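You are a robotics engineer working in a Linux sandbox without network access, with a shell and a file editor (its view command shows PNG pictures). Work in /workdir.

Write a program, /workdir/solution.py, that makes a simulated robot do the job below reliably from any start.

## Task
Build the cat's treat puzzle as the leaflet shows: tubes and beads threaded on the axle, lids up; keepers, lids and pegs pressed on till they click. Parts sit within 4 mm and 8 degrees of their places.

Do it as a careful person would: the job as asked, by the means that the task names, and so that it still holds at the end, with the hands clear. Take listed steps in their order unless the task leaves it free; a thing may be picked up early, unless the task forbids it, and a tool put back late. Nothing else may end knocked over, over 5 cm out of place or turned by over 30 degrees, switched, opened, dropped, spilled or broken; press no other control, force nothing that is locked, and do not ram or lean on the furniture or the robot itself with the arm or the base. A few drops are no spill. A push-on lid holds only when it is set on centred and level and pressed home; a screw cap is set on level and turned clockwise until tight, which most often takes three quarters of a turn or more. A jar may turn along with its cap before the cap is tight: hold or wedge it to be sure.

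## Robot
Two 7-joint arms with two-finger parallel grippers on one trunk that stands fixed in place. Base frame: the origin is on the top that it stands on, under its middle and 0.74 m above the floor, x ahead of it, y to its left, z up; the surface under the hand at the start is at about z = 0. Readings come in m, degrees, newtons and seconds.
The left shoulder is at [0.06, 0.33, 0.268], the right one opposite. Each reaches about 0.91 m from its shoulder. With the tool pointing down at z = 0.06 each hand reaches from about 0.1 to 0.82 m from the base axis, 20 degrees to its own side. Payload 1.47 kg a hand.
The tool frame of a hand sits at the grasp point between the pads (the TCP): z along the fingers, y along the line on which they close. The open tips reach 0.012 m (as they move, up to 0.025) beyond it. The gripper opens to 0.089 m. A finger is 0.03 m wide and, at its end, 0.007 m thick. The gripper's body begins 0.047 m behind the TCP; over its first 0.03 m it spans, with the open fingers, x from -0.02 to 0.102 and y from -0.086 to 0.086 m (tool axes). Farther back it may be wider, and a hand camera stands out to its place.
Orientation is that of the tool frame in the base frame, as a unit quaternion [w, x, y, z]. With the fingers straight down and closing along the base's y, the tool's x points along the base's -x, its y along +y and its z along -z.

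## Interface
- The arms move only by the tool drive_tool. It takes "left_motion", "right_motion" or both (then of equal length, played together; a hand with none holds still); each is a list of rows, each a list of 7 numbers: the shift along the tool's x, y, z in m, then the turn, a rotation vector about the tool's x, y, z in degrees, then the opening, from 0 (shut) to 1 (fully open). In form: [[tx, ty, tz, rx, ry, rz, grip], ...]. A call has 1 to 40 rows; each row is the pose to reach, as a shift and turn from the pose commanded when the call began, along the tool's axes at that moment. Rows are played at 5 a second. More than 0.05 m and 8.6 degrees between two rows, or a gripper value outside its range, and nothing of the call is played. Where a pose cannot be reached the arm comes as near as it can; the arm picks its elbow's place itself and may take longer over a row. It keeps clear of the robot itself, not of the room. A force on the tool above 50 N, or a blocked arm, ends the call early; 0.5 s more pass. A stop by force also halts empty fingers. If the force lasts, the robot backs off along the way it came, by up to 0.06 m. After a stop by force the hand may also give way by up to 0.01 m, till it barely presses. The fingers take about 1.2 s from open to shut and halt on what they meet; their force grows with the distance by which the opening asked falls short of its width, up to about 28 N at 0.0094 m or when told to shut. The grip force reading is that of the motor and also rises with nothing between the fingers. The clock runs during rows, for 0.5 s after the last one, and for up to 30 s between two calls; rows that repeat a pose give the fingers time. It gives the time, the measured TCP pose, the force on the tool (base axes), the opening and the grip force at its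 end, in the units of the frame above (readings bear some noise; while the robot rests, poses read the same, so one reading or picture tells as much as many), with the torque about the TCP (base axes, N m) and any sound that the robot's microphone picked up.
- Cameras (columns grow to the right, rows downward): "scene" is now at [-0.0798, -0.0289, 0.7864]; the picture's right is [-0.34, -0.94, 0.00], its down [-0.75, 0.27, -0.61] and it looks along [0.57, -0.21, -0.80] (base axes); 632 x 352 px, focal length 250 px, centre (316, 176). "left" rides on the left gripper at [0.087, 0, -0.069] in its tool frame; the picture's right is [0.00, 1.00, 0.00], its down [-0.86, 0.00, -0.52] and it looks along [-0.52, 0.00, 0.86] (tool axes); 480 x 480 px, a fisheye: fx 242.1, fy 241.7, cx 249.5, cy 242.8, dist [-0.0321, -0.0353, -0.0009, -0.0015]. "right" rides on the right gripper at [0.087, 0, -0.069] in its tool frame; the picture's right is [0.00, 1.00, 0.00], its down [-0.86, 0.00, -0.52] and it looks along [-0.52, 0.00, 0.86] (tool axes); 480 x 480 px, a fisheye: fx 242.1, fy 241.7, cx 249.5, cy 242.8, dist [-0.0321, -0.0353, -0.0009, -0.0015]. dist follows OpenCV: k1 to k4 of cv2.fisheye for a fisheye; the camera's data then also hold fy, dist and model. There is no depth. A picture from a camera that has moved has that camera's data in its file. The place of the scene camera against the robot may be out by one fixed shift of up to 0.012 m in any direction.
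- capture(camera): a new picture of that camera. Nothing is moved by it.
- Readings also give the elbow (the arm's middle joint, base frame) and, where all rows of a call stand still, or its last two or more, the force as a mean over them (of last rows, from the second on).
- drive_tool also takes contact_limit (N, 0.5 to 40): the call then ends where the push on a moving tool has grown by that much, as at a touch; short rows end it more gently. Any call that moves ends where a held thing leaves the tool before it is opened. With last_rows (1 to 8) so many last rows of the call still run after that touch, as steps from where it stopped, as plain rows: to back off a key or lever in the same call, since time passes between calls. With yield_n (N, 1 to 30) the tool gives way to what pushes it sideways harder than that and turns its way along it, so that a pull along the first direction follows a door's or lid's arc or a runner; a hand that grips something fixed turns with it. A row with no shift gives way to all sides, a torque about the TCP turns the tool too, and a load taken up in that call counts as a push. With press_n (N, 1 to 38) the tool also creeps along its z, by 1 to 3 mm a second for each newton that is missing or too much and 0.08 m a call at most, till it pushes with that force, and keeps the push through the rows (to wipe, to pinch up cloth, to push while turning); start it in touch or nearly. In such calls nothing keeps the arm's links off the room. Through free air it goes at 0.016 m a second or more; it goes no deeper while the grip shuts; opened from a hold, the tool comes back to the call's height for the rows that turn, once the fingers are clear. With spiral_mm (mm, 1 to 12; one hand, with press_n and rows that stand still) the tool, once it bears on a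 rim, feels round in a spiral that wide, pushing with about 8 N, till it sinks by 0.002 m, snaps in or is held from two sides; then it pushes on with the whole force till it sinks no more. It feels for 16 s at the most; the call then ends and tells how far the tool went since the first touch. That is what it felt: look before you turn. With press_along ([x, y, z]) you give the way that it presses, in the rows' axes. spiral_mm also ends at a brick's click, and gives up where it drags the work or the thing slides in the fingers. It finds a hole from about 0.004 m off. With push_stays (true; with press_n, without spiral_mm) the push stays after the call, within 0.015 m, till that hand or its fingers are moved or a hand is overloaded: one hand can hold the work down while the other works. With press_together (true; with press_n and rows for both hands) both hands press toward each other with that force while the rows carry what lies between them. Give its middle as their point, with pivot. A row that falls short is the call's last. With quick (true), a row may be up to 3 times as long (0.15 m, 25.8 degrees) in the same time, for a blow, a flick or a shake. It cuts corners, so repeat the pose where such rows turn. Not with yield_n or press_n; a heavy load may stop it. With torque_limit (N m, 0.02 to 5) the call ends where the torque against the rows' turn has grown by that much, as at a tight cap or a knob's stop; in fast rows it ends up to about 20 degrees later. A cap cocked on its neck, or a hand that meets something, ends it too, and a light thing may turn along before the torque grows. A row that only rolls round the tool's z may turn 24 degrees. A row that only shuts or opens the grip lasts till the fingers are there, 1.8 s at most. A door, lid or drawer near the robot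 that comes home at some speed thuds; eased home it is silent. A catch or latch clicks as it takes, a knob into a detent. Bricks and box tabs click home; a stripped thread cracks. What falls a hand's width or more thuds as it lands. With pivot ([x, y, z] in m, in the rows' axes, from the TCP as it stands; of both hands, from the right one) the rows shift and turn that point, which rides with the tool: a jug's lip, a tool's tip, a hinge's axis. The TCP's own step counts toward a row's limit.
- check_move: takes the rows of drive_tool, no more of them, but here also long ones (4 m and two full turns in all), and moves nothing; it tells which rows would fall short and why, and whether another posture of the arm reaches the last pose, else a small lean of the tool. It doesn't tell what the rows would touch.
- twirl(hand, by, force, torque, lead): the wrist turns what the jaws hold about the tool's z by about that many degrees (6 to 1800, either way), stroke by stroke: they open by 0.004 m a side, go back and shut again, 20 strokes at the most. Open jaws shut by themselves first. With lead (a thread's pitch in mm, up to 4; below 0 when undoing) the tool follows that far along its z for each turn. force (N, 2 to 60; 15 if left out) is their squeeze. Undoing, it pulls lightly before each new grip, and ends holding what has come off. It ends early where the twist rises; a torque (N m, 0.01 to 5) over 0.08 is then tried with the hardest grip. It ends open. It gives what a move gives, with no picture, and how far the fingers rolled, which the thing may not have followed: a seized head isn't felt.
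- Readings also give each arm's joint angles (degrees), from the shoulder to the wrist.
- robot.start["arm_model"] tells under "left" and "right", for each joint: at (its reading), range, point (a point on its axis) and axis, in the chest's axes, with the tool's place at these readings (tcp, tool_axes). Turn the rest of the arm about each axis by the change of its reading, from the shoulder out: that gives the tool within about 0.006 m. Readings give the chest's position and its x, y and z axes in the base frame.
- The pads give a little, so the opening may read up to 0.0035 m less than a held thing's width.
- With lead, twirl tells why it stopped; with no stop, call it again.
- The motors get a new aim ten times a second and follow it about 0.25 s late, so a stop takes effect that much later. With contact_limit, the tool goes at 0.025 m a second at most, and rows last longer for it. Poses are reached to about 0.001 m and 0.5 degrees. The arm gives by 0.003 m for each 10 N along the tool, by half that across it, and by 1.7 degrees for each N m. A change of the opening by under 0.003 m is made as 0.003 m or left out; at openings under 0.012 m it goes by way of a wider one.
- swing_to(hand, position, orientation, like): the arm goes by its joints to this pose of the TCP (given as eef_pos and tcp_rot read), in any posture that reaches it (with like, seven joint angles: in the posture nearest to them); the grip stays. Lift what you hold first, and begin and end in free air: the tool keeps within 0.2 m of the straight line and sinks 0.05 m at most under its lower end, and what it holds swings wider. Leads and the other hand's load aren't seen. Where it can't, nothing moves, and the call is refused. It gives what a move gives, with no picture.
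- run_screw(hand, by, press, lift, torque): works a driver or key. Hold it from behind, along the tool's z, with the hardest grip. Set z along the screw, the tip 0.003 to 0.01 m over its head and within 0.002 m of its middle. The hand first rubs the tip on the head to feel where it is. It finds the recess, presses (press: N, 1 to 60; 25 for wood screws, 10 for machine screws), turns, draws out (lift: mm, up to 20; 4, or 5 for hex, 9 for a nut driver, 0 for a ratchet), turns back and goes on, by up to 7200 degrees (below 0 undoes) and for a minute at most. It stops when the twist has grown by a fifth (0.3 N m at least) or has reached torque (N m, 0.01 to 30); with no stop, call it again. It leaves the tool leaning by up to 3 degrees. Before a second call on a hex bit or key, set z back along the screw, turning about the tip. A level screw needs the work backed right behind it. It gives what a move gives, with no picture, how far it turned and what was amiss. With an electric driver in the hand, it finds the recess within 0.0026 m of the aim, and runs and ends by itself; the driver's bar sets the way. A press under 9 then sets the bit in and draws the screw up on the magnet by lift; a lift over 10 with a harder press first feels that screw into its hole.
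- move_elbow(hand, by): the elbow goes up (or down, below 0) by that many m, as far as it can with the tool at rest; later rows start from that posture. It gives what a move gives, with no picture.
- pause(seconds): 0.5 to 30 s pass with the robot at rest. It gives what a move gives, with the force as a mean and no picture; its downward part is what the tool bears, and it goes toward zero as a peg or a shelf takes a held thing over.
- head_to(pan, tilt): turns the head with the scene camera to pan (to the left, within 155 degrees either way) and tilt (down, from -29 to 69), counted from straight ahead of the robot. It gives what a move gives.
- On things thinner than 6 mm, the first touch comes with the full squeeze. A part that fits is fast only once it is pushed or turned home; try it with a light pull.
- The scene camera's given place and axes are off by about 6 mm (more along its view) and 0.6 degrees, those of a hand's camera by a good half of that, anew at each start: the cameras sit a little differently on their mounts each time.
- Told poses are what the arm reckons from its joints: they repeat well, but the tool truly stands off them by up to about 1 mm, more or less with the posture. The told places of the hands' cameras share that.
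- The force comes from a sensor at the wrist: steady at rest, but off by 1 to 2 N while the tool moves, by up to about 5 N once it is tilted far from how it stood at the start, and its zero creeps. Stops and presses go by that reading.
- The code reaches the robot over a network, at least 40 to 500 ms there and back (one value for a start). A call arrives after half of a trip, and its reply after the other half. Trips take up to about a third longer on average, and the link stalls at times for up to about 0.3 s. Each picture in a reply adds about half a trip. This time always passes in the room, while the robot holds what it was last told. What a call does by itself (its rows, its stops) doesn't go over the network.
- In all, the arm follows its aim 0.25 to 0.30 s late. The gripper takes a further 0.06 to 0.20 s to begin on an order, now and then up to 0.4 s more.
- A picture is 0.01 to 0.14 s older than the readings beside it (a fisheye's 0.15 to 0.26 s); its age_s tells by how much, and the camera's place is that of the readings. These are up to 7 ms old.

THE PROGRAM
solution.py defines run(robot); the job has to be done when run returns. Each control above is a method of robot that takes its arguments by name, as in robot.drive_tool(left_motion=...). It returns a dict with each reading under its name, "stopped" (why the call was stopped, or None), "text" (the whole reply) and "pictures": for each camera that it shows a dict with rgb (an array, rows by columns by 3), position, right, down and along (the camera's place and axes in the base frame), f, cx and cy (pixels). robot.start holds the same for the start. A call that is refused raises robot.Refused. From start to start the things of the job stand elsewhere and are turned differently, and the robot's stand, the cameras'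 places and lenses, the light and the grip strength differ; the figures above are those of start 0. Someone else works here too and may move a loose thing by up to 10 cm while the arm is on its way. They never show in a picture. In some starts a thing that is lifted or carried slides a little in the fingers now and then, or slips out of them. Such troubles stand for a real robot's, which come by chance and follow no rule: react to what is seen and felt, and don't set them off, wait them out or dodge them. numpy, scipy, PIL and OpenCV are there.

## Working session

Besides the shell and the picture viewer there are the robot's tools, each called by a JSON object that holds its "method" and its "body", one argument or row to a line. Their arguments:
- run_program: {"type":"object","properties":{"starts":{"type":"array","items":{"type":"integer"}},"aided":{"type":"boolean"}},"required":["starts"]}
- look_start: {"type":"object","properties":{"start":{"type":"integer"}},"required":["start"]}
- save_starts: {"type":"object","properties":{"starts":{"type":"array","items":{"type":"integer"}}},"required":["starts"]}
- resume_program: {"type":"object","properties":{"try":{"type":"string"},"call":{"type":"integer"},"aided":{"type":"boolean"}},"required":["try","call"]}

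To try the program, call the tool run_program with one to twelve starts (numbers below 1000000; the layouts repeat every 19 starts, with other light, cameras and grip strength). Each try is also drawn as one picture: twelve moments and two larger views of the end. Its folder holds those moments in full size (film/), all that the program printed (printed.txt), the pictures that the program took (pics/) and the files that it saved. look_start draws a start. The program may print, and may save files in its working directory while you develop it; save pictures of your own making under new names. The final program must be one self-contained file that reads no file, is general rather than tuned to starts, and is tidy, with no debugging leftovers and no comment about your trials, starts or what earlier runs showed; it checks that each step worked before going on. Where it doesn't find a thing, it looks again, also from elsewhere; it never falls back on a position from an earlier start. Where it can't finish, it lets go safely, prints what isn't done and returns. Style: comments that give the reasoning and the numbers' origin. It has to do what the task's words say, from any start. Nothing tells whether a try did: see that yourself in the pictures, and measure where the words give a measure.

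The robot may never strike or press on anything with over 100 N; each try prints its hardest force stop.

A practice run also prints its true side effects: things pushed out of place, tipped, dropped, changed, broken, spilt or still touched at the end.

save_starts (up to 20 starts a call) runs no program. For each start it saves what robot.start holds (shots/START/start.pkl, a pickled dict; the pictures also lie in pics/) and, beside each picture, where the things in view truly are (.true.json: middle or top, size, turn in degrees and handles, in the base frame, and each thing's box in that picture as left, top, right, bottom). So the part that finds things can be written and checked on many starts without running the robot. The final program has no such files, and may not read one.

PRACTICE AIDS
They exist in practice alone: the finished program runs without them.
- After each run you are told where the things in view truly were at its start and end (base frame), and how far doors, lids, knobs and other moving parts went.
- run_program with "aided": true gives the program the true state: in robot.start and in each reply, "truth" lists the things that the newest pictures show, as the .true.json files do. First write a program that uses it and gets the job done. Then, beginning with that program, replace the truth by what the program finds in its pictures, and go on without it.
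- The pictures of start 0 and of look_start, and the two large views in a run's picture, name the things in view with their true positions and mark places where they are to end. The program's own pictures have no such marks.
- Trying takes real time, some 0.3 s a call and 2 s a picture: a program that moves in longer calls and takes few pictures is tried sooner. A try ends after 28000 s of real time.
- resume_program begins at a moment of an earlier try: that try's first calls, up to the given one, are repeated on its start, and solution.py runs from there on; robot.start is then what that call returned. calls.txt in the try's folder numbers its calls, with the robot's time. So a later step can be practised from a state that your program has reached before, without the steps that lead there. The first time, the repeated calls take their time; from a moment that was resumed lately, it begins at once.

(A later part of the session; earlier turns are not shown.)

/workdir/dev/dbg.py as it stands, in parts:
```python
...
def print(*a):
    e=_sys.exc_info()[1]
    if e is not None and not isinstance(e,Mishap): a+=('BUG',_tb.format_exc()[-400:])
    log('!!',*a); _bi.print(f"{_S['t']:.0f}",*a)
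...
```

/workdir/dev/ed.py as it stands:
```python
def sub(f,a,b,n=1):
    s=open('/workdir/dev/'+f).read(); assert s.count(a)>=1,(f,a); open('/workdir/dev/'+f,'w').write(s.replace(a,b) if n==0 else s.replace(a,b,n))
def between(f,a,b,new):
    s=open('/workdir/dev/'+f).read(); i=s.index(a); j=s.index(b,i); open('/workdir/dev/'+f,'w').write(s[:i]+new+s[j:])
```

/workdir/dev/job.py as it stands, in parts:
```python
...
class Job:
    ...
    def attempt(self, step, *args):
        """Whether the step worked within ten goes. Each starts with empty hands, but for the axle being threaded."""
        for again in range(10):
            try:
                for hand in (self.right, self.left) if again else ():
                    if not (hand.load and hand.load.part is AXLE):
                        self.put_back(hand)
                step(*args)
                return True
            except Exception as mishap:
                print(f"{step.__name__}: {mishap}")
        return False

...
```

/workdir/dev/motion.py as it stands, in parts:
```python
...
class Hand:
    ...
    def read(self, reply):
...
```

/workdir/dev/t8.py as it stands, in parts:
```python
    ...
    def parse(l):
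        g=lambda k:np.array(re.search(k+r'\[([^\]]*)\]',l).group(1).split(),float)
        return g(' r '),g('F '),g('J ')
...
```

{"method": "run_program", "body": {
  "starts": [67,68,69,70,71,72,73,74,75,76,77,78],
  "aided": true
}}

```text
start 67: the program ran to its end; ended at 1618 s after 740 calls; force stops 0; side effects: none; picture: runs/064_start67/film.png
truly, at the start (base frame, m): cat puzzle base middle [0.519, -0.192, 0.021], turned 99.0 degrees; upright middle [0.445, -0.637, 0.072], turned 88.0 degrees; upright middle [0.525, -0.641, 0.072], turned -92.0 degrees; axle middle [0.56, 0.031, 0.023], turned -1.0 degrees; orange treat tube middle [0.561, 0.111, 0.052], turned 89.0 degrees; green treat tube middle [0.461, 0.112, 0.052], turned 89.0 degrees; purple treat tube middle [0.661, 0.11, 0.052], turned 89.0 degrees; spacer bead middle [0.634, -0.655, 0.018], turned 88.0 degrees; spacer bead middle [0.637, -0.595, 0.018], turned 88.0 degrees; paw cup middle [0.64, -0.505, 0.025], turned 88.0 degrees; axle keeper middle [0.448, -0.567, 0.016], turned 88.0 degrees; axle keeper middle [0.528, -0.571, 0.016], turned 88.0 degrees; tube lid middle [0.662, 0.2, 0.015], turned 89.0 degrees; tube lid middle [0.562, 0.201, 0.015], turned 89.0 degrees; tube lid middle [0.462, 0.202, 0.015], turned 89.0 degrees; maze peg middle [0.44, -0.512, 0.03], turned 88.0 degrees
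truly, at the end (base frame, m): cat puzzle base middle [0.519, -0.192, 0.021], turned 99.0 degrees; upright middle [0.487, -0.313, 0.079], turned 99.0 degrees; upright middle [0.453, -0.086, 0.079], turned -81.0 degrees; orange treat tube middle [0.481, -0.273, 0.104], turned 98.0 degrees; green treat tube middle [0.47, -0.199, 0.104], turned 98.0 degrees; purple treat tube middle [0.459, -0.123, 0.104], turned 98.0 degrees; spacer bead middle [0.465, -0.161, 0.124], turned 8.0 degrees; spacer bead middle [0.476, -0.236, 0.124], turned 8.0 degrees; paw cup middle [0.554, -0.085, 0.032], turned 96.0 degrees; axle keeper middle [0.453, -0.086, 0.144], turned 98.0 degrees; axle keeper middle [0.487, -0.313, 0.144], turned 99.0 degrees; tube lid middle [0.459, -0.123, 0.148], turned 99.0 degrees; tube lid middle [0.47, -0.199, 0.148], turned 100.0 degrees; tube lid middle [0.481, -0.273, 0.148], turned 100.0 degrees; maze peg middle [0.566, -0.258, 0.038], turned 96.0 degrees; maze peg middle [0.59, -0.205, 0.037], turned 96.0 degrees
137 fit_upright: the upright is not where it seemed to be
930 fit_keeper: the keeper is not where it seemed to be, or out of reach
1618 The puzzle is built.
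1618 end 740 calls 97 pics

start 68: the program ran to its end; ended at 1616 s after 727 calls; force stops 0; side effects: none; picture: runs/064_start68/film.png
truly, at the start (base frame, m): cat puzzle base middle [0.562, -0.209, 0.021], turned 75.0 degrees; upright middle [0.445, -0.635, 0.072], turned 90.0 degrees; upright middle [0.525, -0.635, 0.072], turned -90.0 degrees; axle middle [0.555, 0.037, 0.023], turned -3.0 degrees; orange treat tube middle [0.559, 0.117, 0.052], turned 87.0 degrees; green treat tube middle [0.459, 0.122, 0.052], turned 87.0 degrees; purple treat tube middle [0.659, 0.112, 0.052], turned 87.0 degrees; spacer bead middle [0.635, -0.645, 0.018], turned 90.0 degrees; spacer bead middle [0.635, -0.585, 0.018], turned 90.0 degrees; paw cup middle [0.635, -0.495, 0.025], turned 90.0 degrees; axle keeper middle [0.445, -0.565, 0.016], turned 90.0 degrees; axle keeper middle [0.525, -0.565, 0.016], turned 90.0 degrees; tube lid middle [0.664, 0.202, 0.015], turned 87.0 degrees; tube lid middle [0.564, 0.207, 0.015], turned 87.0 degrees; tube lid middle [0.464, 0.212, 0.015], turned 87.0 degrees; maze peg middle [0.435, -0.51, 0.03], turned 90.0 degrees
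truly, at the end (base frame, m): cat puzzle base middle [0.562, -0.209, 0.021], turned 75.0 degrees; upright middle [0.484, -0.307, 0.079], turned 75.0 degrees; upright middle [0.544, -0.085, 0.079], turned -105.0 degrees; orange treat tube middle [0.495, -0.268, 0.104], turned 75.0 degrees; green treat tube middle [0.514, -0.195, 0.104], turned 75.0 degrees; purple treat tube middle [0.534, -0.121, 0.104], turned 75.0 degrees; spacer bead middle [0.504, -0.231, 0.124], turned 165.0 degrees; paw cup middle [0.638, -0.126, 0.032], turned 75.0 degrees; axle keeper middle [0.544, -0.085, 0.144], turned 75.0 degrees; axle keeper middle [0.484, -0.307, 0.144], turned 75.0 degrees; tube lid middle [0.534, -0.121, 0.148], turned 74.0 degrees; tube lid middle [0.514, -0.195, 0.148], turned 75.0 degrees; tube lid middle [0.495, -0.268, 0.148], turned 75.0 degrees; maze peg middle [0.578, -0.288, 0.037], turned 75.0 degrees; maze peg middle [0.621, -0.25, 0.037], turned 75.0 degrees; maze peg middle [0.596, -0.342, 0.037], turned 75.0 degrees
1616 The puzzle is built.
1616 end 727 calls 87 pics

start 69: the program ran to its end; ended at 1569 s after 712 calls; force stops 0; side effects: none; picture: runs/064_start69/film.png
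truly, at the start (base frame, m): cat puzzle base middle [0.514, -0.214, 0.021], turned 113.0 degrees; upright middle [0.445, -0.635, 0.072], turned 90.0 degrees; upright middle [0.525, -0.635, 0.072], turned -90.0 degrees; axle middle [0.547, 0.025, 0.023], turned 2.0 degrees; orange treat tube middle [0.543, 0.105, 0.052], turned 92.0 degrees; green treat tube middle [0.443, 0.101, 0.052], turned 92.0 degrees; purple treat tube middle [0.643, 0.11, 0.052], turned 92.0 degrees; spacer bead middle [0.635, -0.645, 0.018], turned 90.0 degrees; spacer bead middle [0.635, -0.585, 0.018], turned 90.0 degrees; paw cup middle [0.635, -0.495, 0.025], turned 90.0 degrees; axle keeper middle [0.445, -0.565, 0.016], turned 90.0 degrees; axle keeper middle [0.525, -0.565, 0.016], turned 90.0 degrees; tube lid middle [0.639, 0.199, 0.015], turned 92.0 degrees; tube lid middle [0.539, 0.195, 0.015], turned 92.0 degrees; tube lid middle [0.439, 0.191, 0.015], turned 92.0 degrees; maze peg middle [0.435, -0.51, 0.03], turned 90.0 degrees
truly, at the end (base frame, m): cat puzzle base middle [0.514, -0.214, 0.021], turned 113.0 degrees; upright middle [0.512, -0.339, 0.079], turned 113.0 degrees; upright middle [0.424, -0.127, 0.079], turned -67.0 degrees; orange treat tube middle [0.497, -0.302, 0.104], turned 113.0 degrees; green treat tube middle [0.468, -0.233, 0.104], turned 113.0 degrees; purple treat tube middle [0.438, -0.163, 0.104], turned 113.0 degrees; paw cup middle [0.522, -0.102, 0.032], turned 113.0 degrees; axle keeper middle [0.424, -0.127, 0.144], turned 113.0 degrees; axle keeper middle [0.512, -0.339, 0.144], turned 113.0 degrees; tube lid middle [0.438, -0.163, 0.148], turned -66.0 degrees; tube lid middle [0.468, -0.233, 0.148], turned -67.0 degrees; tube lid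 middle [0.497, -0.302, 0.148], turned 111.0 degrees; maze peg middle [0.575, -0.266, 0.037], turned 112.0 degrees; maze peg middle [0.586, -0.21, 0.037], turned 112.0 degrees; maze peg middle [0.622, -0.298, 0.038], turned 112.0 degrees; maze peg middle [0.538, -0.178, 0.037], turned 113.0 degrees
1569 The puzzle is built.
1569 end 712 calls 91 pics

start 70: the program ran to its end; ended at 1726 s after 749 calls; force stops 0; side effects: none; picture: runs/064_start70/film.png
truly, at the start (base frame, m): cat puzzle base middle [0.558, -0.203, 0.021], turned 89.0 degrees; upright middle [0.445, -0.635, 0.072], turned 90.0 degrees; upright middle [0.525, -0.635, 0.072], turned -90.0 degrees; axle middle [0.541, 0.021, 0.023], turned 1.0 degrees; orange treat tube middle [0.541, 0.101, 0.052], turned 91.0 degrees; green treat tube middle [0.441, 0.1, 0.052], turned 91.0 degrees; purple treat tube middle [0.641, 0.102, 0.052], turned 91.0 degrees; spacer bead middle [0.635, -0.645, 0.018], turned 90.0 degrees; spacer bead middle [0.635, -0.585, 0.018], turned 90.0 degrees; paw cup middle [0.635, -0.495, 0.025], turned 90.0 degrees; axle keeper middle [0.445, -0.565, 0.016], turned 90.0 degrees; axle keeper middle [0.525, -0.565, 0.016], turned 90.0 degrees; tube lid middle [0.64, 0.192, 0.015], turned 91.0 degrees; tube lid middle [0.54, 0.191, 0.015], turned 91.0 degrees; tube lid middle [0.44, 0.19, 0.015], turned 91.0 degrees; maze peg middle [0.435, -0.51, 0.03], turned 90.0 degrees
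truly, at the end (base frame, m): cat puzzle base middle [0.558, -0.203, 0.021], turned 89.0 degrees; upright middle [0.506, -0.316, 0.079], turned 89.0 degrees; upright middle [0.51, -0.087, 0.079], turned -91.0 degrees; orange treat tube middle [0.507, -0.276, 0.104], turned 89.0 degrees; green treat tube middle [0.508, -0.201, 0.104], turned 89.0 degrees; purple treat tube middle [0.51, -0.125, 0.104], turned 89.0 degrees; spacer bead middle [0.508, -0.239, 0.124], turned 179.0 degrees; spacer bead middle [0.509, -0.164, 0.124], turned -1.0 degrees; paw cup middle [0.612, -0.104, 0.032], turned 89.0 degrees; axle keeper middle [0.506, -0.316, 0.144], turned 89.0 degrees; axle keeper middle [0.51, -0.087, 0.144], turned 89.0 degrees; tube lid middle [0.51, -0.125, 0.148], turned -91.0 degrees; tube lid middle [0.508, -0.201, 0.148], turned 88.0 degrees; tube lid middle [0.507, -0.276, 0.148], turned 90.0 degrees; maze peg middle [0.592, -0.275, 0.037], turned 89.0 degrees; maze peg middle [0.625, -0.228, 0.037], turned 89.0 degrees
1026 fit_keeper: the keeper is not where it seemed to be, or out of reach
1726 The puzzle is built.
1726 end 749 calls 96 pics

start 71: the program ran to its end; ended at 1636 s after 759 calls; force stops 0; side effects: none; picture: runs/064_start71/film.png
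truly, at the start (base frame, m): cat puzzle base middle [0.531, -0.146, 0.021], turned 107.0 degrees; upright middle [0.445, -0.585, 0.072], turned 90.0 degrees; upright middle [0.525, -0.585, 0.072], turned -90.0 degrees; axle middle [0.584, 0.08, 0.023], turned 0.0 degrees; orange treat tube middle [0.584, 0.16, 0.052], turned 90.0 degrees; green treat tube middle [0.484, 0.16, 0.052], turned 90.0 degrees; purple treat tube middle [0.684, 0.16, 0.052], turned 90.0 degrees; spacer bead middle [0.635, -0.595, 0.018], turned 90.0 degrees; spacer bead middle [0.635, -0.535, 0.018], turned 90.0 degrees; paw cup middle [0.635, -0.445, 0.025], turned 90.0 degrees; axle keeper middle [0.445, -0.515, 0.016], turned 90.0 degrees; axle keeper middle [0.525, -0.515, 0.016], turned 90.0 degrees; tube lid middle [0.684, 0.25, 0.015], turned 90.0 degrees; tube lid middle [0.584, 0.25, 0.015], turned 90.0 degrees; tube lid middle [0.484, 0.25, 0.015], turned 90.0 degrees; maze peg middle [0.435, -0.46, 0.03], turned 90.0 degrees
truly, at the end (base frame, m): cat puzzle base middle [0.531, -0.146, 0.021], turned 107.0 degrees; upright middle [0.516, -0.27, 0.079], turned 107.0 degrees; upright middle [0.449, -0.05, 0.079], turned -73.0 degrees; orange treat tube middle [0.505, -0.233, 0.104], turned 107.0 degrees; green treat tube middle [0.483, -0.161, 0.104], turned 107.0 degrees; purple treat tube middle [0.461, -0.088, 0.104], turned 107.0 degrees; spacer bead middle [0.472, -0.125, 0.124], turned 17.0 degrees; spacer bead middle [0.494, -0.197, 0.124], turned 17.0 degrees; paw cup middle [0.551, -0.035, 0.032], turned 107.0 degrees; axle keeper middle [0.449, -0.05, 0.144], turned 107.0 degrees; axle keeper middle [0.516, -0.27, 0.144], turned 107.0 degrees; tube lid middle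 [0.461, -0.088, 0.148], turned -74.0 degrees; tube lid middle [0.483, -0.161, 0.148], turned 106.0 degrees; tube lid middle [0.505, -0.233, 0.148], turned 106.0 degrees; maze peg middle [0.586, -0.204, 0.037], turned 107.0 degrees; maze peg middle [0.603, -0.149, 0.038], turned 107.0 degrees
150 fit_upright: the upright is not where it seemed to be
1636 The puzzle is built.
1636 end 759 calls 98 pics

start 72: the program ran to its end; ended at 1414 s after 685 calls; force stops 0; side effects: none; picture: runs/064_start72/film.png
truly, at the start (base frame, m): cat puzzle base middle [0.509, -0.192, 0.021], turned 94.0 degrees; upright middle [0.445, -0.635, 0.072], turned 90.0 degrees; upright middle [0.525, -0.635, 0.072], turned -90.0 degrees; axle middle [0.54, 0.034, 0.023], turned -8.0 degrees; orange treat tube middle [0.551, 0.114, 0.052], turned 82.0 degrees; green treat tube middle [0.452, 0.127, 0.052], turned 82.0 degrees; purple treat tube middle [0.65, 0.1, 0.052], turned 82.0 degrees; spacer bead middle [0.635, -0.645, 0.018], turned 90.0 degrees; spacer bead middle [0.635, -0.585, 0.018], turned 90.0 degrees; paw cup middle [0.635, -0.495, 0.025], turned 90.0 degrees; axle keeper middle [0.445, -0.565, 0.016], turned 90.0 degrees; axle keeper middle [0.525, -0.565, 0.016], turned 90.0 degrees; tube lid middle [0.663, 0.189, 0.015], turned 82.0 degrees; tube lid middle [0.564, 0.203, 0.015], turned 82.0 degrees; tube lid middle [0.465, 0.217, 0.015], turned 82.0 degrees; maze peg middle [0.435, -0.51, 0.03], turned 90.0 degrees
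truly, at the end (base frame, m): cat puzzle base middle [0.509, -0.192, 0.021], turned 94.0 degrees; upright middle [0.468, -0.311, 0.079], turned 94.0 degrees; upright middle [0.451, -0.081, 0.079], turned -86.0 degrees; orange treat tube middle [0.466, -0.271, 0.104], turned 94.0 degrees; green treat tube middle [0.46, -0.195, 0.104], turned 94.0 degrees; purple treat tube middle [0.455, -0.119, 0.104], turned 94.0 degrees; spacer bead middle [0.458, -0.158, 0.124], turned 4.0 degrees; paw cup middle [0.553, -0.088, 0.032], turned 94.0 degrees; axle keeper middle [0.451, -0.081, 0.144], turned 94.0 degrees; axle keeper middle [0.468, -0.311, 0.144], turned 94.0 degrees; tube lid middle [0.455, -0.119, 0.148], turned 94.0 degrees; tube lid middle [0.46, -0.195, 0.148], turned 94.0 degrees; tube lid middle [0.466, -0.271, 0.148], turned 95.0 degrees; maze peg middle [0.55, -0.261, 0.037], turned 94.0 degrees; maze peg middle [0.579, -0.211, 0.037], turned 94.0 degrees; maze peg middle [0.586, -0.307, 0.037], turned 94.0 degrees
1414 The puzzle is built.
1414 end 685 calls 90 pics

start 73: the program ran to its end; ended at 1693 s after 708 calls; force stops 0; side effects: none; picture: runs/064_start73/film.png
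truly, at the start (base frame, m): cat puzzle base middle [0.522, -0.225, 0.021], turned 89.0 degrees; upright middle [0.445, -0.635, 0.072], turned 90.0 degrees; upright middle [0.525, -0.635, 0.072], turned -90.0 degrees; axle middle [0.583, 0.045, 0.023], turned 2.0 degrees; orange treat tube middle [0.58, 0.125, 0.052], turned 92.0 degrees; green treat tube middle [0.48, 0.121, 0.052], turned 92.0 degrees; purple treat tube middle [0.68, 0.128, 0.052], turned 92.0 degrees; spacer bead middle [0.635, -0.645, 0.018], turned 90.0 degrees; spacer bead middle [0.635, -0.585, 0.018], turned 90.0 degrees; paw cup middle [0.635, -0.495, 0.025], turned 90.0 degrees; axle keeper middle [0.445, -0.565, 0.016], turned 90.0 degrees; axle keeper middle [0.525, -0.565, 0.016], turned 90.0 degrees; tube lid middle [0.677, 0.218, 0.015], turned 92.0 degrees; tube lid middle [0.577, 0.215, 0.015], turned 92.0 degrees; tube lid middle [0.477, 0.211, 0.015], turned 92.0 degrees; maze peg middle [0.435, -0.51, 0.03], turned 90.0 degrees
truly, at the end (base frame, m): cat puzzle base middle [0.521, -0.225, 0.021], turned 89.0 degrees; upright middle [0.469, -0.339, 0.079], turned 89.0 degrees; upright middle [0.474, -0.109, 0.079], turned -91.0 degrees; orange treat tube middle [0.47, -0.298, 0.104], turned 89.0 degrees; green treat tube middle [0.472, -0.223, 0.104], turned 89.0 degrees; purple treat tube middle [0.473, -0.147, 0.104], turned 89.0 degrees; paw cup middle [0.575, -0.126, 0.032], turned 89.0 degrees; axle keeper middle [0.474, -0.109, 0.144], turned 89.0 degrees; axle keeper middle [0.469, -0.339, 0.144], turned 89.0 degrees; tube lid middle [0.473, -0.147, 0.148], turned -90.0 degrees; tube lid middle [0.472, -0.223, 0.148], turned -91.0 degrees; tube lid middle [0.47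, -0.298, 0.148], turned 89.0 degrees; maze peg middle [0.556, -0.298, 0.037], turned 89.0 degrees; maze peg middle [0.589, -0.251, 0.038], turned 89.0 degrees; maze peg middle [0.587, -0.347, 0.037], turned 89.0 degrees; maze peg middle [0.558, -0.202, 0.037], turned 89.0 degrees
1693 The puzzle is built.
1693 end 708 calls 91 pics

start 74: the program ran to its end; ended at 1590 s after 771 calls; force stops 0; side effects: none; picture: runs/064_start74/film.png
truly, at the start (base frame, m): cat puzzle base middle [0.563, -0.22, 0.021], turned 69.0 degrees; upright middle [0.445, -0.635, 0.072], turned 90.0 degrees; upright middle [0.525, -0.635, 0.072], turned -90.0 degrees; axle middle [0.574, 0.04, 0.023], turned -2.0 degrees; orange treat tube middle [0.576, 0.12, 0.052], turned 88.0 degrees; green treat tube middle [0.476, 0.122, 0.052], turned 88.0 degrees; purple treat tube middle [0.676, 0.117, 0.052], turned 88.0 degrees; spacer bead middle [0.635, -0.645, 0.018], turned 90.0 degrees; spacer bead middle [0.635, -0.585, 0.018], turned 90.0 degrees; paw cup middle [0.635, -0.495, 0.025], turned 90.0 degrees; axle keeper middle [0.445, -0.565, 0.016], turned 90.0 degrees; axle keeper middle [0.525, -0.565, 0.016], turned 90.0 degrees; tube lid middle [0.679, 0.207, 0.015], turned 88.0 degrees; tube lid middle [0.579, 0.21, 0.015], turned 88.0 degrees; tube lid middle [0.479, 0.212, 0.015], turned 88.0 degrees; maze peg middle [0.435, -0.51, 0.03], turned 90.0 degrees
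truly, at the end (base frame, m): cat puzzle base middle [0.563, -0.22, 0.021], turned 69.0 degrees; upright middle [0.476, -0.31, 0.079], turned 69.0 degrees; upright middle [0.558, -0.095, 0.079], turned -111.0 degrees; orange treat tube middle [0.491, -0.273, 0.104], turned 69.0 degrees; green treat tube middle [0.518, -0.202, 0.104], turned 69.0 degrees; purple treat tube middle [0.545, -0.13, 0.104], turned 69.0 degrees; spacer bead middle [0.505, -0.237, 0.124], turned -21.0 degrees; spacer bead middle [0.531, -0.166, 0.124], turned -21.0 degrees; paw cup middle [0.647, -0.145, 0.032], turned 69.0 degrees; axle keeper middle [0.558, -0.095, 0.144], turned 69.0 degrees; axle keeper middle [0.476, -0.31, 0.144], turned 69.0 degrees; tube lid middle [0.545, -0.13, 0.148], turned 69.0 degrees; tube lid middle [0.518, -0.202, 0.148], turned 67.0 degrees; tube lid middle [0.491, -0.273, 0.148], turned 69.0 degrees; maze peg middle [0.571, -0.3, 0.037], turned 69.0 degrees; maze peg middle [0.618, -0.267, 0.037], turned 69.0 degrees
427 thread_bead: the bead is not where it seemed to be, or out of reach
1590 The puzzle is built.
1590 end 771 calls 104 pics

start 75: the program ran to its end; ended at 1540 s after 712 calls; force stops 1, the hardest at 50 N; side effects: none; picture: runs/064_start75/film.png
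truly, at the start (base frame, m): cat puzzle base middle [0.527, -0.243, 0.021], turned 85.0 degrees; upright middle [0.445, -0.635, 0.072], turned 90.0 degrees; upright middle [0.525, -0.635, 0.072], turned -90.0 degrees; axle middle [0.521, 0.046, 0.023], turned -6.0 degrees; orange treat tube middle [0.53, 0.125, 0.052], turned 84.0 degrees; green treat tube middle [0.431, 0.136, 0.052], turned 84.0 degrees; purple treat tube middle [0.63, 0.114, 0.052], turned 84.0 degrees; spacer bead middle [0.635, -0.645, 0.018], turned 90.0 degrees; spacer bead middle [0.635, -0.585, 0.018], turned 90.0 degrees; paw cup middle [0.635, -0.495, 0.025], turned 90.0 degrees; axle keeper middle [0.445, -0.565, 0.016], turned 90.0 degrees; axle keeper middle [0.525, -0.565, 0.016], turned 90.0 degrees; tube lid middle [0.64, 0.204, 0.015], turned 84.0 degrees; tube lid middle [0.54, 0.215, 0.015], turned 84.0 degrees; tube lid middle [0.441, 0.226, 0.015], turned 84.0 degrees; maze peg middle [0.435, -0.51, 0.03], turned 90.0 degrees
truly, at the end (base frame, m): cat puzzle base middle [0.526, -0.243, 0.021], turned 85.0 degrees; upright middle [0.467, -0.354, 0.079], turned 85.0 degrees; upright middle [0.486, -0.124, 0.079], turned -95.0 degrees; orange treat tube middle [0.471, -0.313, 0.104], turned 85.0 degrees; green treat tube middle [0.477, -0.238, 0.104], turned 85.0 degrees; purple treat tube middle [0.483, -0.161, 0.104], turned 85.0 degrees; spacer bead middle [0.474, -0.276, 0.124], turned -5.0 degrees; paw cup middle [0.586, -0.147, 0.032], turned 85.0 degrees; axle keeper middle [0.486, -0.124, 0.144], turned 85.0 degrees; axle keeper middle [0.467, -0.354, 0.144], turned 85.0 degrees; tube lid middle [0.483, -0.161, 0.148], turned 83.0 degrees; tube lid middle [0.477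, -0.238, 0.149], turned -95.0 degrees; tube lid middle [0.471, -0.313, 0.148], turned 86.0 degrees; maze peg middle [0.556, -0.318, 0.037], turned 85.0 degrees; maze peg middle [0.592, -0.272, 0.037], turned 85.0 degrees; maze peg middle [0.584, -0.368, 0.038], turned 85.0 degrees
1540 The puzzle is built.
1540 end 712 calls 87 pics

start 76: the program ran to its end; ended at 2083 s after 929 calls; force stops 0; side effects: none; picture: runs/064_start76/film.png
truly, at the start (base frame, m): cat puzzle base middle [0.542, -0.225, 0.021], turned 108.0 degrees; upright middle [0.454, -0.643, 0.072], turned 94.0 degrees; upright middle [0.534, -0.638, 0.072], turned -86.0 degrees; axle middle [0.548, 0.026, 0.023], turned 5.0 degrees; orange treat tube middle [0.541, 0.106, 0.052], turned 95.0 degrees; green treat tube middle [0.442, 0.097, 0.052], turned 95.0 degrees; purple treat tube middle [0.641, 0.115, 0.052], turned 95.0 degrees; spacer bead middle [0.644, -0.64, 0.018], turned 94.0 degrees; spacer bead middle [0.64, -0.581, 0.018], turned 94.0 degrees; paw cup middle [0.635, -0.491, 0.025], turned 94.0 degrees; axle keeper middle [0.45, -0.573, 0.016], turned 94.0 degrees; axle keeper middle [0.529, -0.568, 0.016], turned 94.0 degrees; tube lid middle [0.633, 0.204, 0.015], turned 95.0 degrees; tube lid middle [0.534, 0.196, 0.015], turned 95.0 degrees; tube lid middle [0.434, 0.187, 0.015], turned 95.0 degrees; maze peg middle [0.436, -0.519, 0.03], turned 94.0 degrees
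truly, at the end (base frame, m): cat puzzle base middle [0.542, -0.225, 0.021], turned 108.0 degrees; upright middle [0.531, -0.35, 0.079], turned 108.0 degrees; upright middle [0.459, -0.131, 0.079], turned -72.0 degrees; orange treat tube middle [0.519, -0.312, 0.104], turned 108.0 degrees; green treat tube middle [0.495, -0.24, 0.104], turned 108.0 degrees; purple treat tube middle [0.471, -0.168, 0.104], turned 108.0 degrees; paw cup middle [0.56, -0.114, 0.032], turned 112.0 degrees; axle keeper middle [0.459, -0.131, 0.144], turned 109.0 degrees; axle keeper middle [0.531, -0.35, 0.144], turned 108.0 degrees; tube lid middle [0.471, -0.168, 0.148], turned -72.0 degrees; tube lid middle [0.495, -0.24, 0.148], turned -73.0 degrees; tube lid middle [0.519, -0.312, 0.148], turned 108.0 degrees; maze peg middle [0.599, -0.282, 0.037], turned 112.0 degrees; maze peg middle [0.614, -0.227, 0.037], turned 112.0 degrees; maze peg middle [0.644, -0.318, 0.037], turned 112.0 degrees; maze peg middle [0.568, -0.191, 0.038], turned 114.0 degrees
238 fit_upright: the upright has slid in the fingers
587 thread_bead: the bead slipped out of the fingers
809 thread_bead: the bead doesn't go on the axle
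1140 thread_bead: the bead slipped out of the fingers
2083 The puzzle is built.
2083 end 929 calls 119 pics

start 77: the program ran to its end; ended at 1502 s after 723 calls; force stops 0; side effects: none; picture: runs/064_start77/film.png
truly, at the start (base frame, m): cat puzzle base middle [0.516, -0.246, 0.021], turned 105.0 degrees; upright middle [0.445, -0.635, 0.072], turned 90.0 degrees; upright middle [0.525, -0.635, 0.072], turned -90.0 degrees; axle middle [0.575, 0.022, 0.023], turned -3.0 degrees; orange treat tube middle [0.579, 0.102, 0.052], turned 87.0 degrees; green treat tube middle [0.479, 0.107, 0.052], turned 87.0 degrees; purple treat tube middle [0.679, 0.098, 0.052], turned 87.0 degrees; spacer bead middle [0.635, -0.645, 0.018], turned 90.0 degrees; spacer bead middle [0.635, -0.585, 0.018], turned 90.0 degrees; paw cup middle [0.635, -0.495, 0.025], turned 90.0 degrees; axle keeper middle [0.445, -0.565, 0.016], turned 90.0 degrees; axle keeper middle [0.525, -0.565, 0.016], turned 90.0 degrees; tube lid middle [0.683, 0.187, 0.015], turned 87.0 degrees; tube lid middle [0.583, 0.192, 0.015], turned 87.0 degrees; tube lid middle [0.483, 0.197, 0.015], turned 87.0 degrees; maze peg middle [0.435, -0.51, 0.03], turned 90.0 degrees
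truly, at the end (base frame, m): cat puzzle base middle [0.516, -0.246, 0.021], turned 105.0 degrees; upright middle [0.498, -0.369, 0.079], turned 105.0 degrees; upright middle [0.438, -0.147, 0.079], turned -75.0 degrees; orange treat tube middle [0.488, -0.331, 0.104], turned 105.0 degrees; green treat tube middle [0.469, -0.258, 0.104], turned 105.0 degrees; purple treat tube middle [0.449, -0.184, 0.104], turned 105.0 degrees; spacer bead middle [0.459, -0.221, 0.124], turned 15.0 degrees; paw cup middle [0.539, -0.136, 0.032], turned 105.0 degrees; axle keeper middle [0.498, -0.369, 0.144], turned 105.0 degrees; axle keeper middle [0.438, -0.147, 0.144], turned 105.0 degrees; tube lid middle [0.449, -0.184, 0.148], turned 105.0 degrees; tube lid middle [0.469, -0.258, 0.148], turned 106.0 degrees; tube lid middle [0.488, -0.331, 0.148], turned 105.0 degrees; maze peg middle [0.569, -0.306, 0.037], turned 105.0 degrees; maze peg middle [0.588, -0.251, 0.038], turned 88.0 degrees; maze peg middle [0.613, -0.344, 0.037], turned 106.0 degrees
1502 The puzzle is built.
1502 end 723 calls 89 pics

start 78: the program ran to its end; ended at 1440 s after 688 calls; force stops 0; side effects: none; picture: runs/064_start78/film.png
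truly, at the start (base frame, m): cat puzzle base middle [0.5, -0.199, 0.021], turned 105.0 degrees; upright middle [0.45, -0.628, 0.072], turned 96.0 degrees; upright middle [0.529, -0.62, 0.072], turned -84.0 degrees; axle middle [0.564, 0.044, 0.023], turned 9.0 degrees; orange treat tube middle [0.552, 0.124, 0.052], turned 99.0 degrees; green treat tube middle [0.453, 0.109, 0.052], turned 99.0 degrees; purple treat tube middle [0.651, 0.139, 0.052], turned 99.0 degrees; spacer bead middle [0.64, -0.619, 0.018], turned 96.0 degrees; spacer bead middle [0.634, -0.559, 0.018], turned 96.0 degrees; paw cup middle [0.624, -0.47, 0.025], turned 96.0 degrees; axle keeper middle [0.442, -0.559, 0.016], turned 96.0 degrees; axle keeper middle [0.522, -0.551, 0.016], turned 96.0 degrees; tube lid middle [0.637, 0.228, 0.015], turned 99.0 degrees; tube lid middle [0.538, 0.213, 0.015], turned 99.0 degrees; tube lid middle [0.44, 0.198, 0.015], turned 99.0 degrees; maze peg middle [0.427, -0.505, 0.03], turned 96.0 degrees
truly, at the end (base frame, m): cat puzzle base middle [0.5, -0.199, 0.021], turned 105.0 degrees; upright middle [0.481, -0.323, 0.079], turned 105.0 degrees; upright middle [0.423, -0.1, 0.079], turned -76.0 degrees; orange treat tube middle [0.471, -0.284, 0.104], turned 105.0 degrees; green treat tube middle [0.452, -0.211, 0.104], turned 105.0 degrees; purple treat tube middle [0.433, -0.137, 0.104], turned 105.0 degrees; paw cup middle [0.525, -0.09, 0.032], turned 111.0 degrees; axle keeper middle [0.423, -0.1, 0.144], turned 104.0 degrees; axle keeper middle [0.481, -0.323, 0.144], turned 105.0 degrees; tube lid middle [0.433, -0.137, 0.148], turned -77.0 degrees; tube lid middle [0.452, -0.211, 0.148], turned -77.0 degrees; tube lid middle [0.471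, -0.284, 0.148], turned 104.0 degrees; maze peg middle [0.552, -0.26, 0.038], turned 112.0 degrees; maze peg middle [0.572, -0.206, 0.038], turned 111.0 degrees; maze peg middle [0.596, -0.299, 0.037], turned 111.0 degrees; maze peg middle [0.529, -0.167, 0.038], turned 111.0 degrees
1440 The puzzle is built.
1440 end 688 calls 89 pics
```

```bash
cd /workdir/dev; for r in ../runs/064_start*; do grep -o ' pocket -\?[0-9.]*' $r/log.txt | cut -c9- | tr '\n' ' '; echo -n '| '; done; echo; grep -n '!!' ../runs/064_start76/log.txt | cut -c1-90; ./lg 064_start76 225 420 '!!|identified|pick (l|r)|load bead|truth spacer|sight_axle axle' 26 150
```

```text
-0.93 -0.64 0.49 0.36 | -1.03 -0.54 0.41 0.24 | -0.92 -0.85 0.47 0.57 | -0.83 -0.51 0.32 0.31 | -0.85 -0.66 0.39 0.46 | -0.95 -0.69 0.40 0.35 | -0.74 -0.53 0.43 0.34 | -0.87 -0.45 0.54 0.31 | -1.00 -0.63 0.47 0.42 | -0.94 -0.79 0.52 0.67 0.56 | -0.97 -0.78 0.44 0.48 | -0.93 -0.53 0.58 0.56 | 
75:   238 c119 !! fit_upright: the upright has slid in the fingers
185:   587 c260 !! thread_bead: the bead slipped out of the fingers
293:   809 c378 !! thread_bead: the bead doesn't go on the axle
391:  1140 c506 !! thread_bead: the bead slipped out of the fingers
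813:  2083 c929 !! The puzzle is built.
814:  2083 c929 !! end 929 calls 119 pics
c250 fit sight_axle axle d [0.3 -0.1 -0.8] [0.4 0.1 0.1] m 1.00 true z [0.06, 0.07] vs truth [-0.2 0.6 0. 0.2] tip [305.5 190. 65.4]
c250 pick right bead w 18 room 9.0 heading -75 lean 45 tips z 9.5 snags 0 [-1.8 6.8 29.8]
c260 !! thread_bead: the bead slipped out of the fingers
c271 fit sight_axle axle d [0.1 -0.2 -0.1] [0.1 0. 0. ] m 1.00 true z [0.06, 0.07] vs truth [-0.2 0.4 -0.1 0.2] tip [305.6 189.8 65.2]
c276 truth spacer bead [0.655, -0.592, 0.018] yaw 18.0 tilt 90
c279 identified bead#1 [655.5 -592.7 8. ] 109 tilt 0
c287 identified bead#1 [655.3 -592.7 8. ] 108 tilt 0
c287 pick right bead#1 w 18 room 9.2 heading 108 lean 0 tips z 9.5 snags 962 [2.1 -6.7 26.5]
c300 truth spacer bead [0.31, 0.163, 0.07] yaw 111.0 tilt 89
c300 load bead#1 slid [0. 0. 0.] refit [-0.3 1.5 5.9] m 0.91 tilt 89 vs truth [0.9 -0.3 -5. -10.8]
c378 !! thread_bead: the bead doesn't go on the axle
c393 fit sight_axle axle d [-0.2 0.4 -1.6] [0.8 0.1 -0. ] m 1.00 true z [0.058, 0.07] vs truth [-0.4 0.6 -0.6 0.1] tip [305.3 189.9 62.1]
c398 truth spacer bead [0.653, -0.594, 0.017] yaw -162.0 tilt 90
c401 identified bead#1 [652.9 -594.9 8. ] 109 tilt 0
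c409 identified bead#1 [652.5 -594.7 8. ] 108 tilt 0
c409 pick right bead#1 w 18 room 8.0 heading 108 lean 0 tips z 9.5 snags 986 [2.2 -6.7 26.5]
```

```bash
cd /workdir/dev; ./lg 064_start76 288 308 '.' 18 150; echo; ./lg 064_start76 410 430 'touch|grip|load|truth|fit' 8 150; grep -h 'load bead#1' ../runs/*/log.txt | grep -o 'slid.*' | tr -s ' ' | cut -c1-110 | tail -24
```

```text
c292 pic 56 r pick<take_by<take<thread_bead
c292 fit check bead#1 d [-0.3 0.1 0. ] [0. 0. 0.9] m 1.00 tilt 90 vs truth [0. -0.7 -0.8 -89.6]
c294 touch close_on<pick<take_by< short 0.0 [657.2 -599.6 34.5] F [-0.2 0.4 -0.4]
c295 grip 0.000 w 0.0179 F [-0.2 0.4 -0.3] J [-34 50 14 77 -13 55 -126]
c300 pic 57 r thread<thread_bead
c300 truth spacer bead [0.31, 0.163, 0.07] yaw 111.0 tilt 89
c300 load bead#1 slid [0. 0. 0.] refit [-0.3 1.5 5.9] m 0.91 tilt 89 vs truth [0.9 -0.3 -5. -10.8]
c303 steer [308.8 170. 82.6] lag [0.2 0.5 -0.5] F [-0.1 0.5 -0.4] M [-0.8 -0.1 0.2] FL [0.1 0.2 -0.8]
c304 steer [308.6 174.5 82. ] lag [-0.4 0.9 0.1] F [0.5 -2.4 -0.1] M [-1. -0.1 0. ] FL [-0.5 2.9 -1.3]
c305 steer [308.7 175.5 81.9] lag [-1. 2.4 0.2] F [0.9 -4.1 -0.1] M [-1.5 -0.2 -0.1] FL [-1. 4.7 -1.2]
c306 steer [309.3 170.9 82.4] lag [-0.3 -0.4 -0.3] F [-0.1 0.3 -0.6] M [-0.5 0. 0.1] FL [-0.1 0.4 -0.9]
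c307 steer [306.6 170.5 82.3] lag [0.7 -0.3 -0.2] F [-0.1 0.4 -0.7] M [-0.7 -0.1 0.1] FL [-0.1 0.3 -1.1]
c308 steer [307.3 174.4 81.8] lag [-0.9 0.7 0.3] F [0.6 -2.3 -0.3] M [-1.1 0. 0. ] FL [-0.7 2.9 -1.1]

c415 fit check bead#1 d [-0.3 0.4 0. ] [0. 0. 0.2] m 1.00 tilt 90 vs truth [-0.7 -0.3 0.2 -89.7]
c417 touch close_on<pick<take_by< short 0.8 [654.5 -601.9 35.3] F [-0.4 0.9 -0.5]
c418 grip 0.000 w 0.0189 F [-0.6 0.9 -0.2] J [-35 50 16 77 -15 55 -125]
c423 truth spacer bead [0.311, 0.163, 0.062] yaw -170.0 tilt 90
c423 load bead#1 slid [0. 0. 0.] refit [-0.1 0.8 1. ] m 0.92 tilt 90 vs truth [-0. -0.1 -0.1 -89.9]
slid [0. 0. 0.] refit [ 0.1 -0.1 1.9] m 0.95 tilt 90 vs truth [-0.2 0.2 -1.9 90. ]
slid [0. 0. 0.] refit [-0.2 1.6 1.3] m 1.00 tilt 90 vs truth [ -0. 0.2 0.1 -89.7]
slid [0. 0. 0.] refit [-0.2 1. 1.6] m 0.96 tilt 90 vs truth [ 0.4 0.3 -0.1 -89.9]
slid [0. 0. 0.] refit [0. 0.3 0.7] m 0.95 tilt 90 vs truth [ -0.7 0.7 -0.4 -88.9]
slid [0. 0. 0.] refit [-0.1 1.1 1.1] m 0.91 tilt 90 vs truth [ 0.4 -0.1 -0. 89.9]
slid [0. 0. 0.] refit [-0.2 1.1 1.2] m 0.96 tilt 90 vs truth [-0.2 0.2 -0.6 89.9]
slid [0. 0. 0.] refit [-0.3 1.5 5.9] m 0.91 tilt 89 vs truth [ 0.9 -0.3 -5. -10.8]
slid [0. 0. 0.] refit [-0.1 0.8 1. ] m 0.92 tilt 90 vs truth [ -0. -0.1 -0.1 -89.9]
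slid [0. 0. 0.] refit [-0.1 1.2 0.8] m 0.91 tilt 90 vs truth [ 0.2 -0.6 0.1 -89.7]
```

```bash
cd /workdir/dev; python - <<'E'
from ed import *
sub('job.py','''        """Whether the step worked within ten goes. Each starts with empty hands, but for the axle being threaded."""''','''        """Whether the step worked within ten goes. Each starts with empty hands, but for the axle being threaded.
        A refused call or a fit that breaks down counts as a mishap too, so that the hands always let go safely."""''')
E
cat > final.sh <<'E'
#!/bin/bash
cd /workdir/dev; cat core.py parts.py motion.py job.py > ../solution.py; python -m py_compile ../solution.py; python -m pyflakes ../solution.py; wc -l ../solution.py; md5sum ../solution.py
E
chmod +x final.sh; ./final.sh; mkdir -p bak064; cp core.py parts.py motion.py job.py dbg.py bak064/; cd ..; grep -nEi 'truth|open\(|pickle|debug|trial|start [0-9]|earlier|TODO|time\.|imwrite' solution.py; awk 'length>125' solution.py | wc -l; python - <<'E'
import ast,re,collections
src=open('/workdir/solution.py').read(); t=ast.parse(src)
names=[n.name for n in ast.walk(t) if isinstance(n,(ast.FunctionDef,ast.ClassDef))]+[x.id for n in t.body if isinstance(n,ast.Assign) for tg in n.targets for x in ast.walk(tg) if isinstance(x,ast.Name)]
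print('unused:',[n for n in set(names) if len(re.findall(r'\b'+n+r'\b',src))<2 and not n.startswith('__')])
for f in ast.walk(t):
    if isinstance(f,ast.FunctionDef):
        st={x.id for x in ast.walk(f) if isinstance(x,ast.Name) and isinstance(x.ctx,ast.Store)}; ld={x.id for x in ast.walk(f) if isinstance(x,ast.Name) and isinstance(x.ctx,ast.Load)}
        if st-ld-{'_'}: print(f.name,st-ld)
E
```

```text
1979 ../solution.py
b98bbbbb6e9b22bc8f15ca63c72c50a2  ../solution.py
5
unused: ['at_height']
python3.13: No module named pyflakes
```

```bash
cd /workdir/dev; grep -n 'rays\b' core.py parts.py motion.py job.py | cut -c1-100; awk 'length>124 {print FILENAME":"FNR": "$0}' core.py parts.py motion.py job.py
```

```text
core.py:202:    strays by a millimetre or two with the posture; mount corrects for how it sits on th
core.py:224:    def rays(self, pixels):
core.py:233:        rays, eye = self.rays(pixels), self.eye.p
core.py:234:        return eye + rays * ((z - eye[2]) / np.minimum(rays[..., 2], -1e-3))[..., None]
core.py:425:        return np.stack(np.broadcast_arrays(line[:, None], line, z), -1)
core.py:460:    level = np.stack(np.broadcast_arrays(along, across[:, None], 0.0), -1)
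parts.py:75:        places = np.stack(np.broadcast_arrays(pose.p[0] + line[:, None], pose.p[1] + lin
motion.py:240:        """Back to the posture with the elbow high. The hand strays on the way, so thi
parts.py:124:             a, b = (q[(abs(q[:, 0]) < 0.012) & (q[:, 2] < tips[0, 2] - 0.003), ::2] for q in map(hold.inverse().__mul__, spots))
motion.py:144:         return min(np.linalg.norm(points - joints[5] - along * axes[5], axis=1).min() for along in (-0.045, 0, 0.045)) - 0.05
motion.py:221:         self.drive(self.path(self.pose, goal, max(step, np.linalg.norm(goal.p - self.pose.p) / 38)) + [goal], contact_limit=4)
job.py:54:         self.kit = [Thing(part, Pose(RIGHT_SIDE)) for part in RIGHT_KIT] + [Thing(part, Pose(LEFT_SIDE)) for part in LEFT_KIT]
job.py:118:             return lowest(places, R) + (held @ R[2]).min() + 2 * beneath + 2 * np.maximum(abs(places[:, 0] - 0.53) - 0.12, 0)
job.py:186:             poses = [hand.nearest(looking(at, distance, np.degrees(np.arctan2(y, x)), pitch)) for pitch in (OVERHEAD, -20, -10)]
job.py:250:                 alike = other.part.kind is part.kind and all(any(solid.blocks(*sight) for solid in solids) for sight in sights)
```

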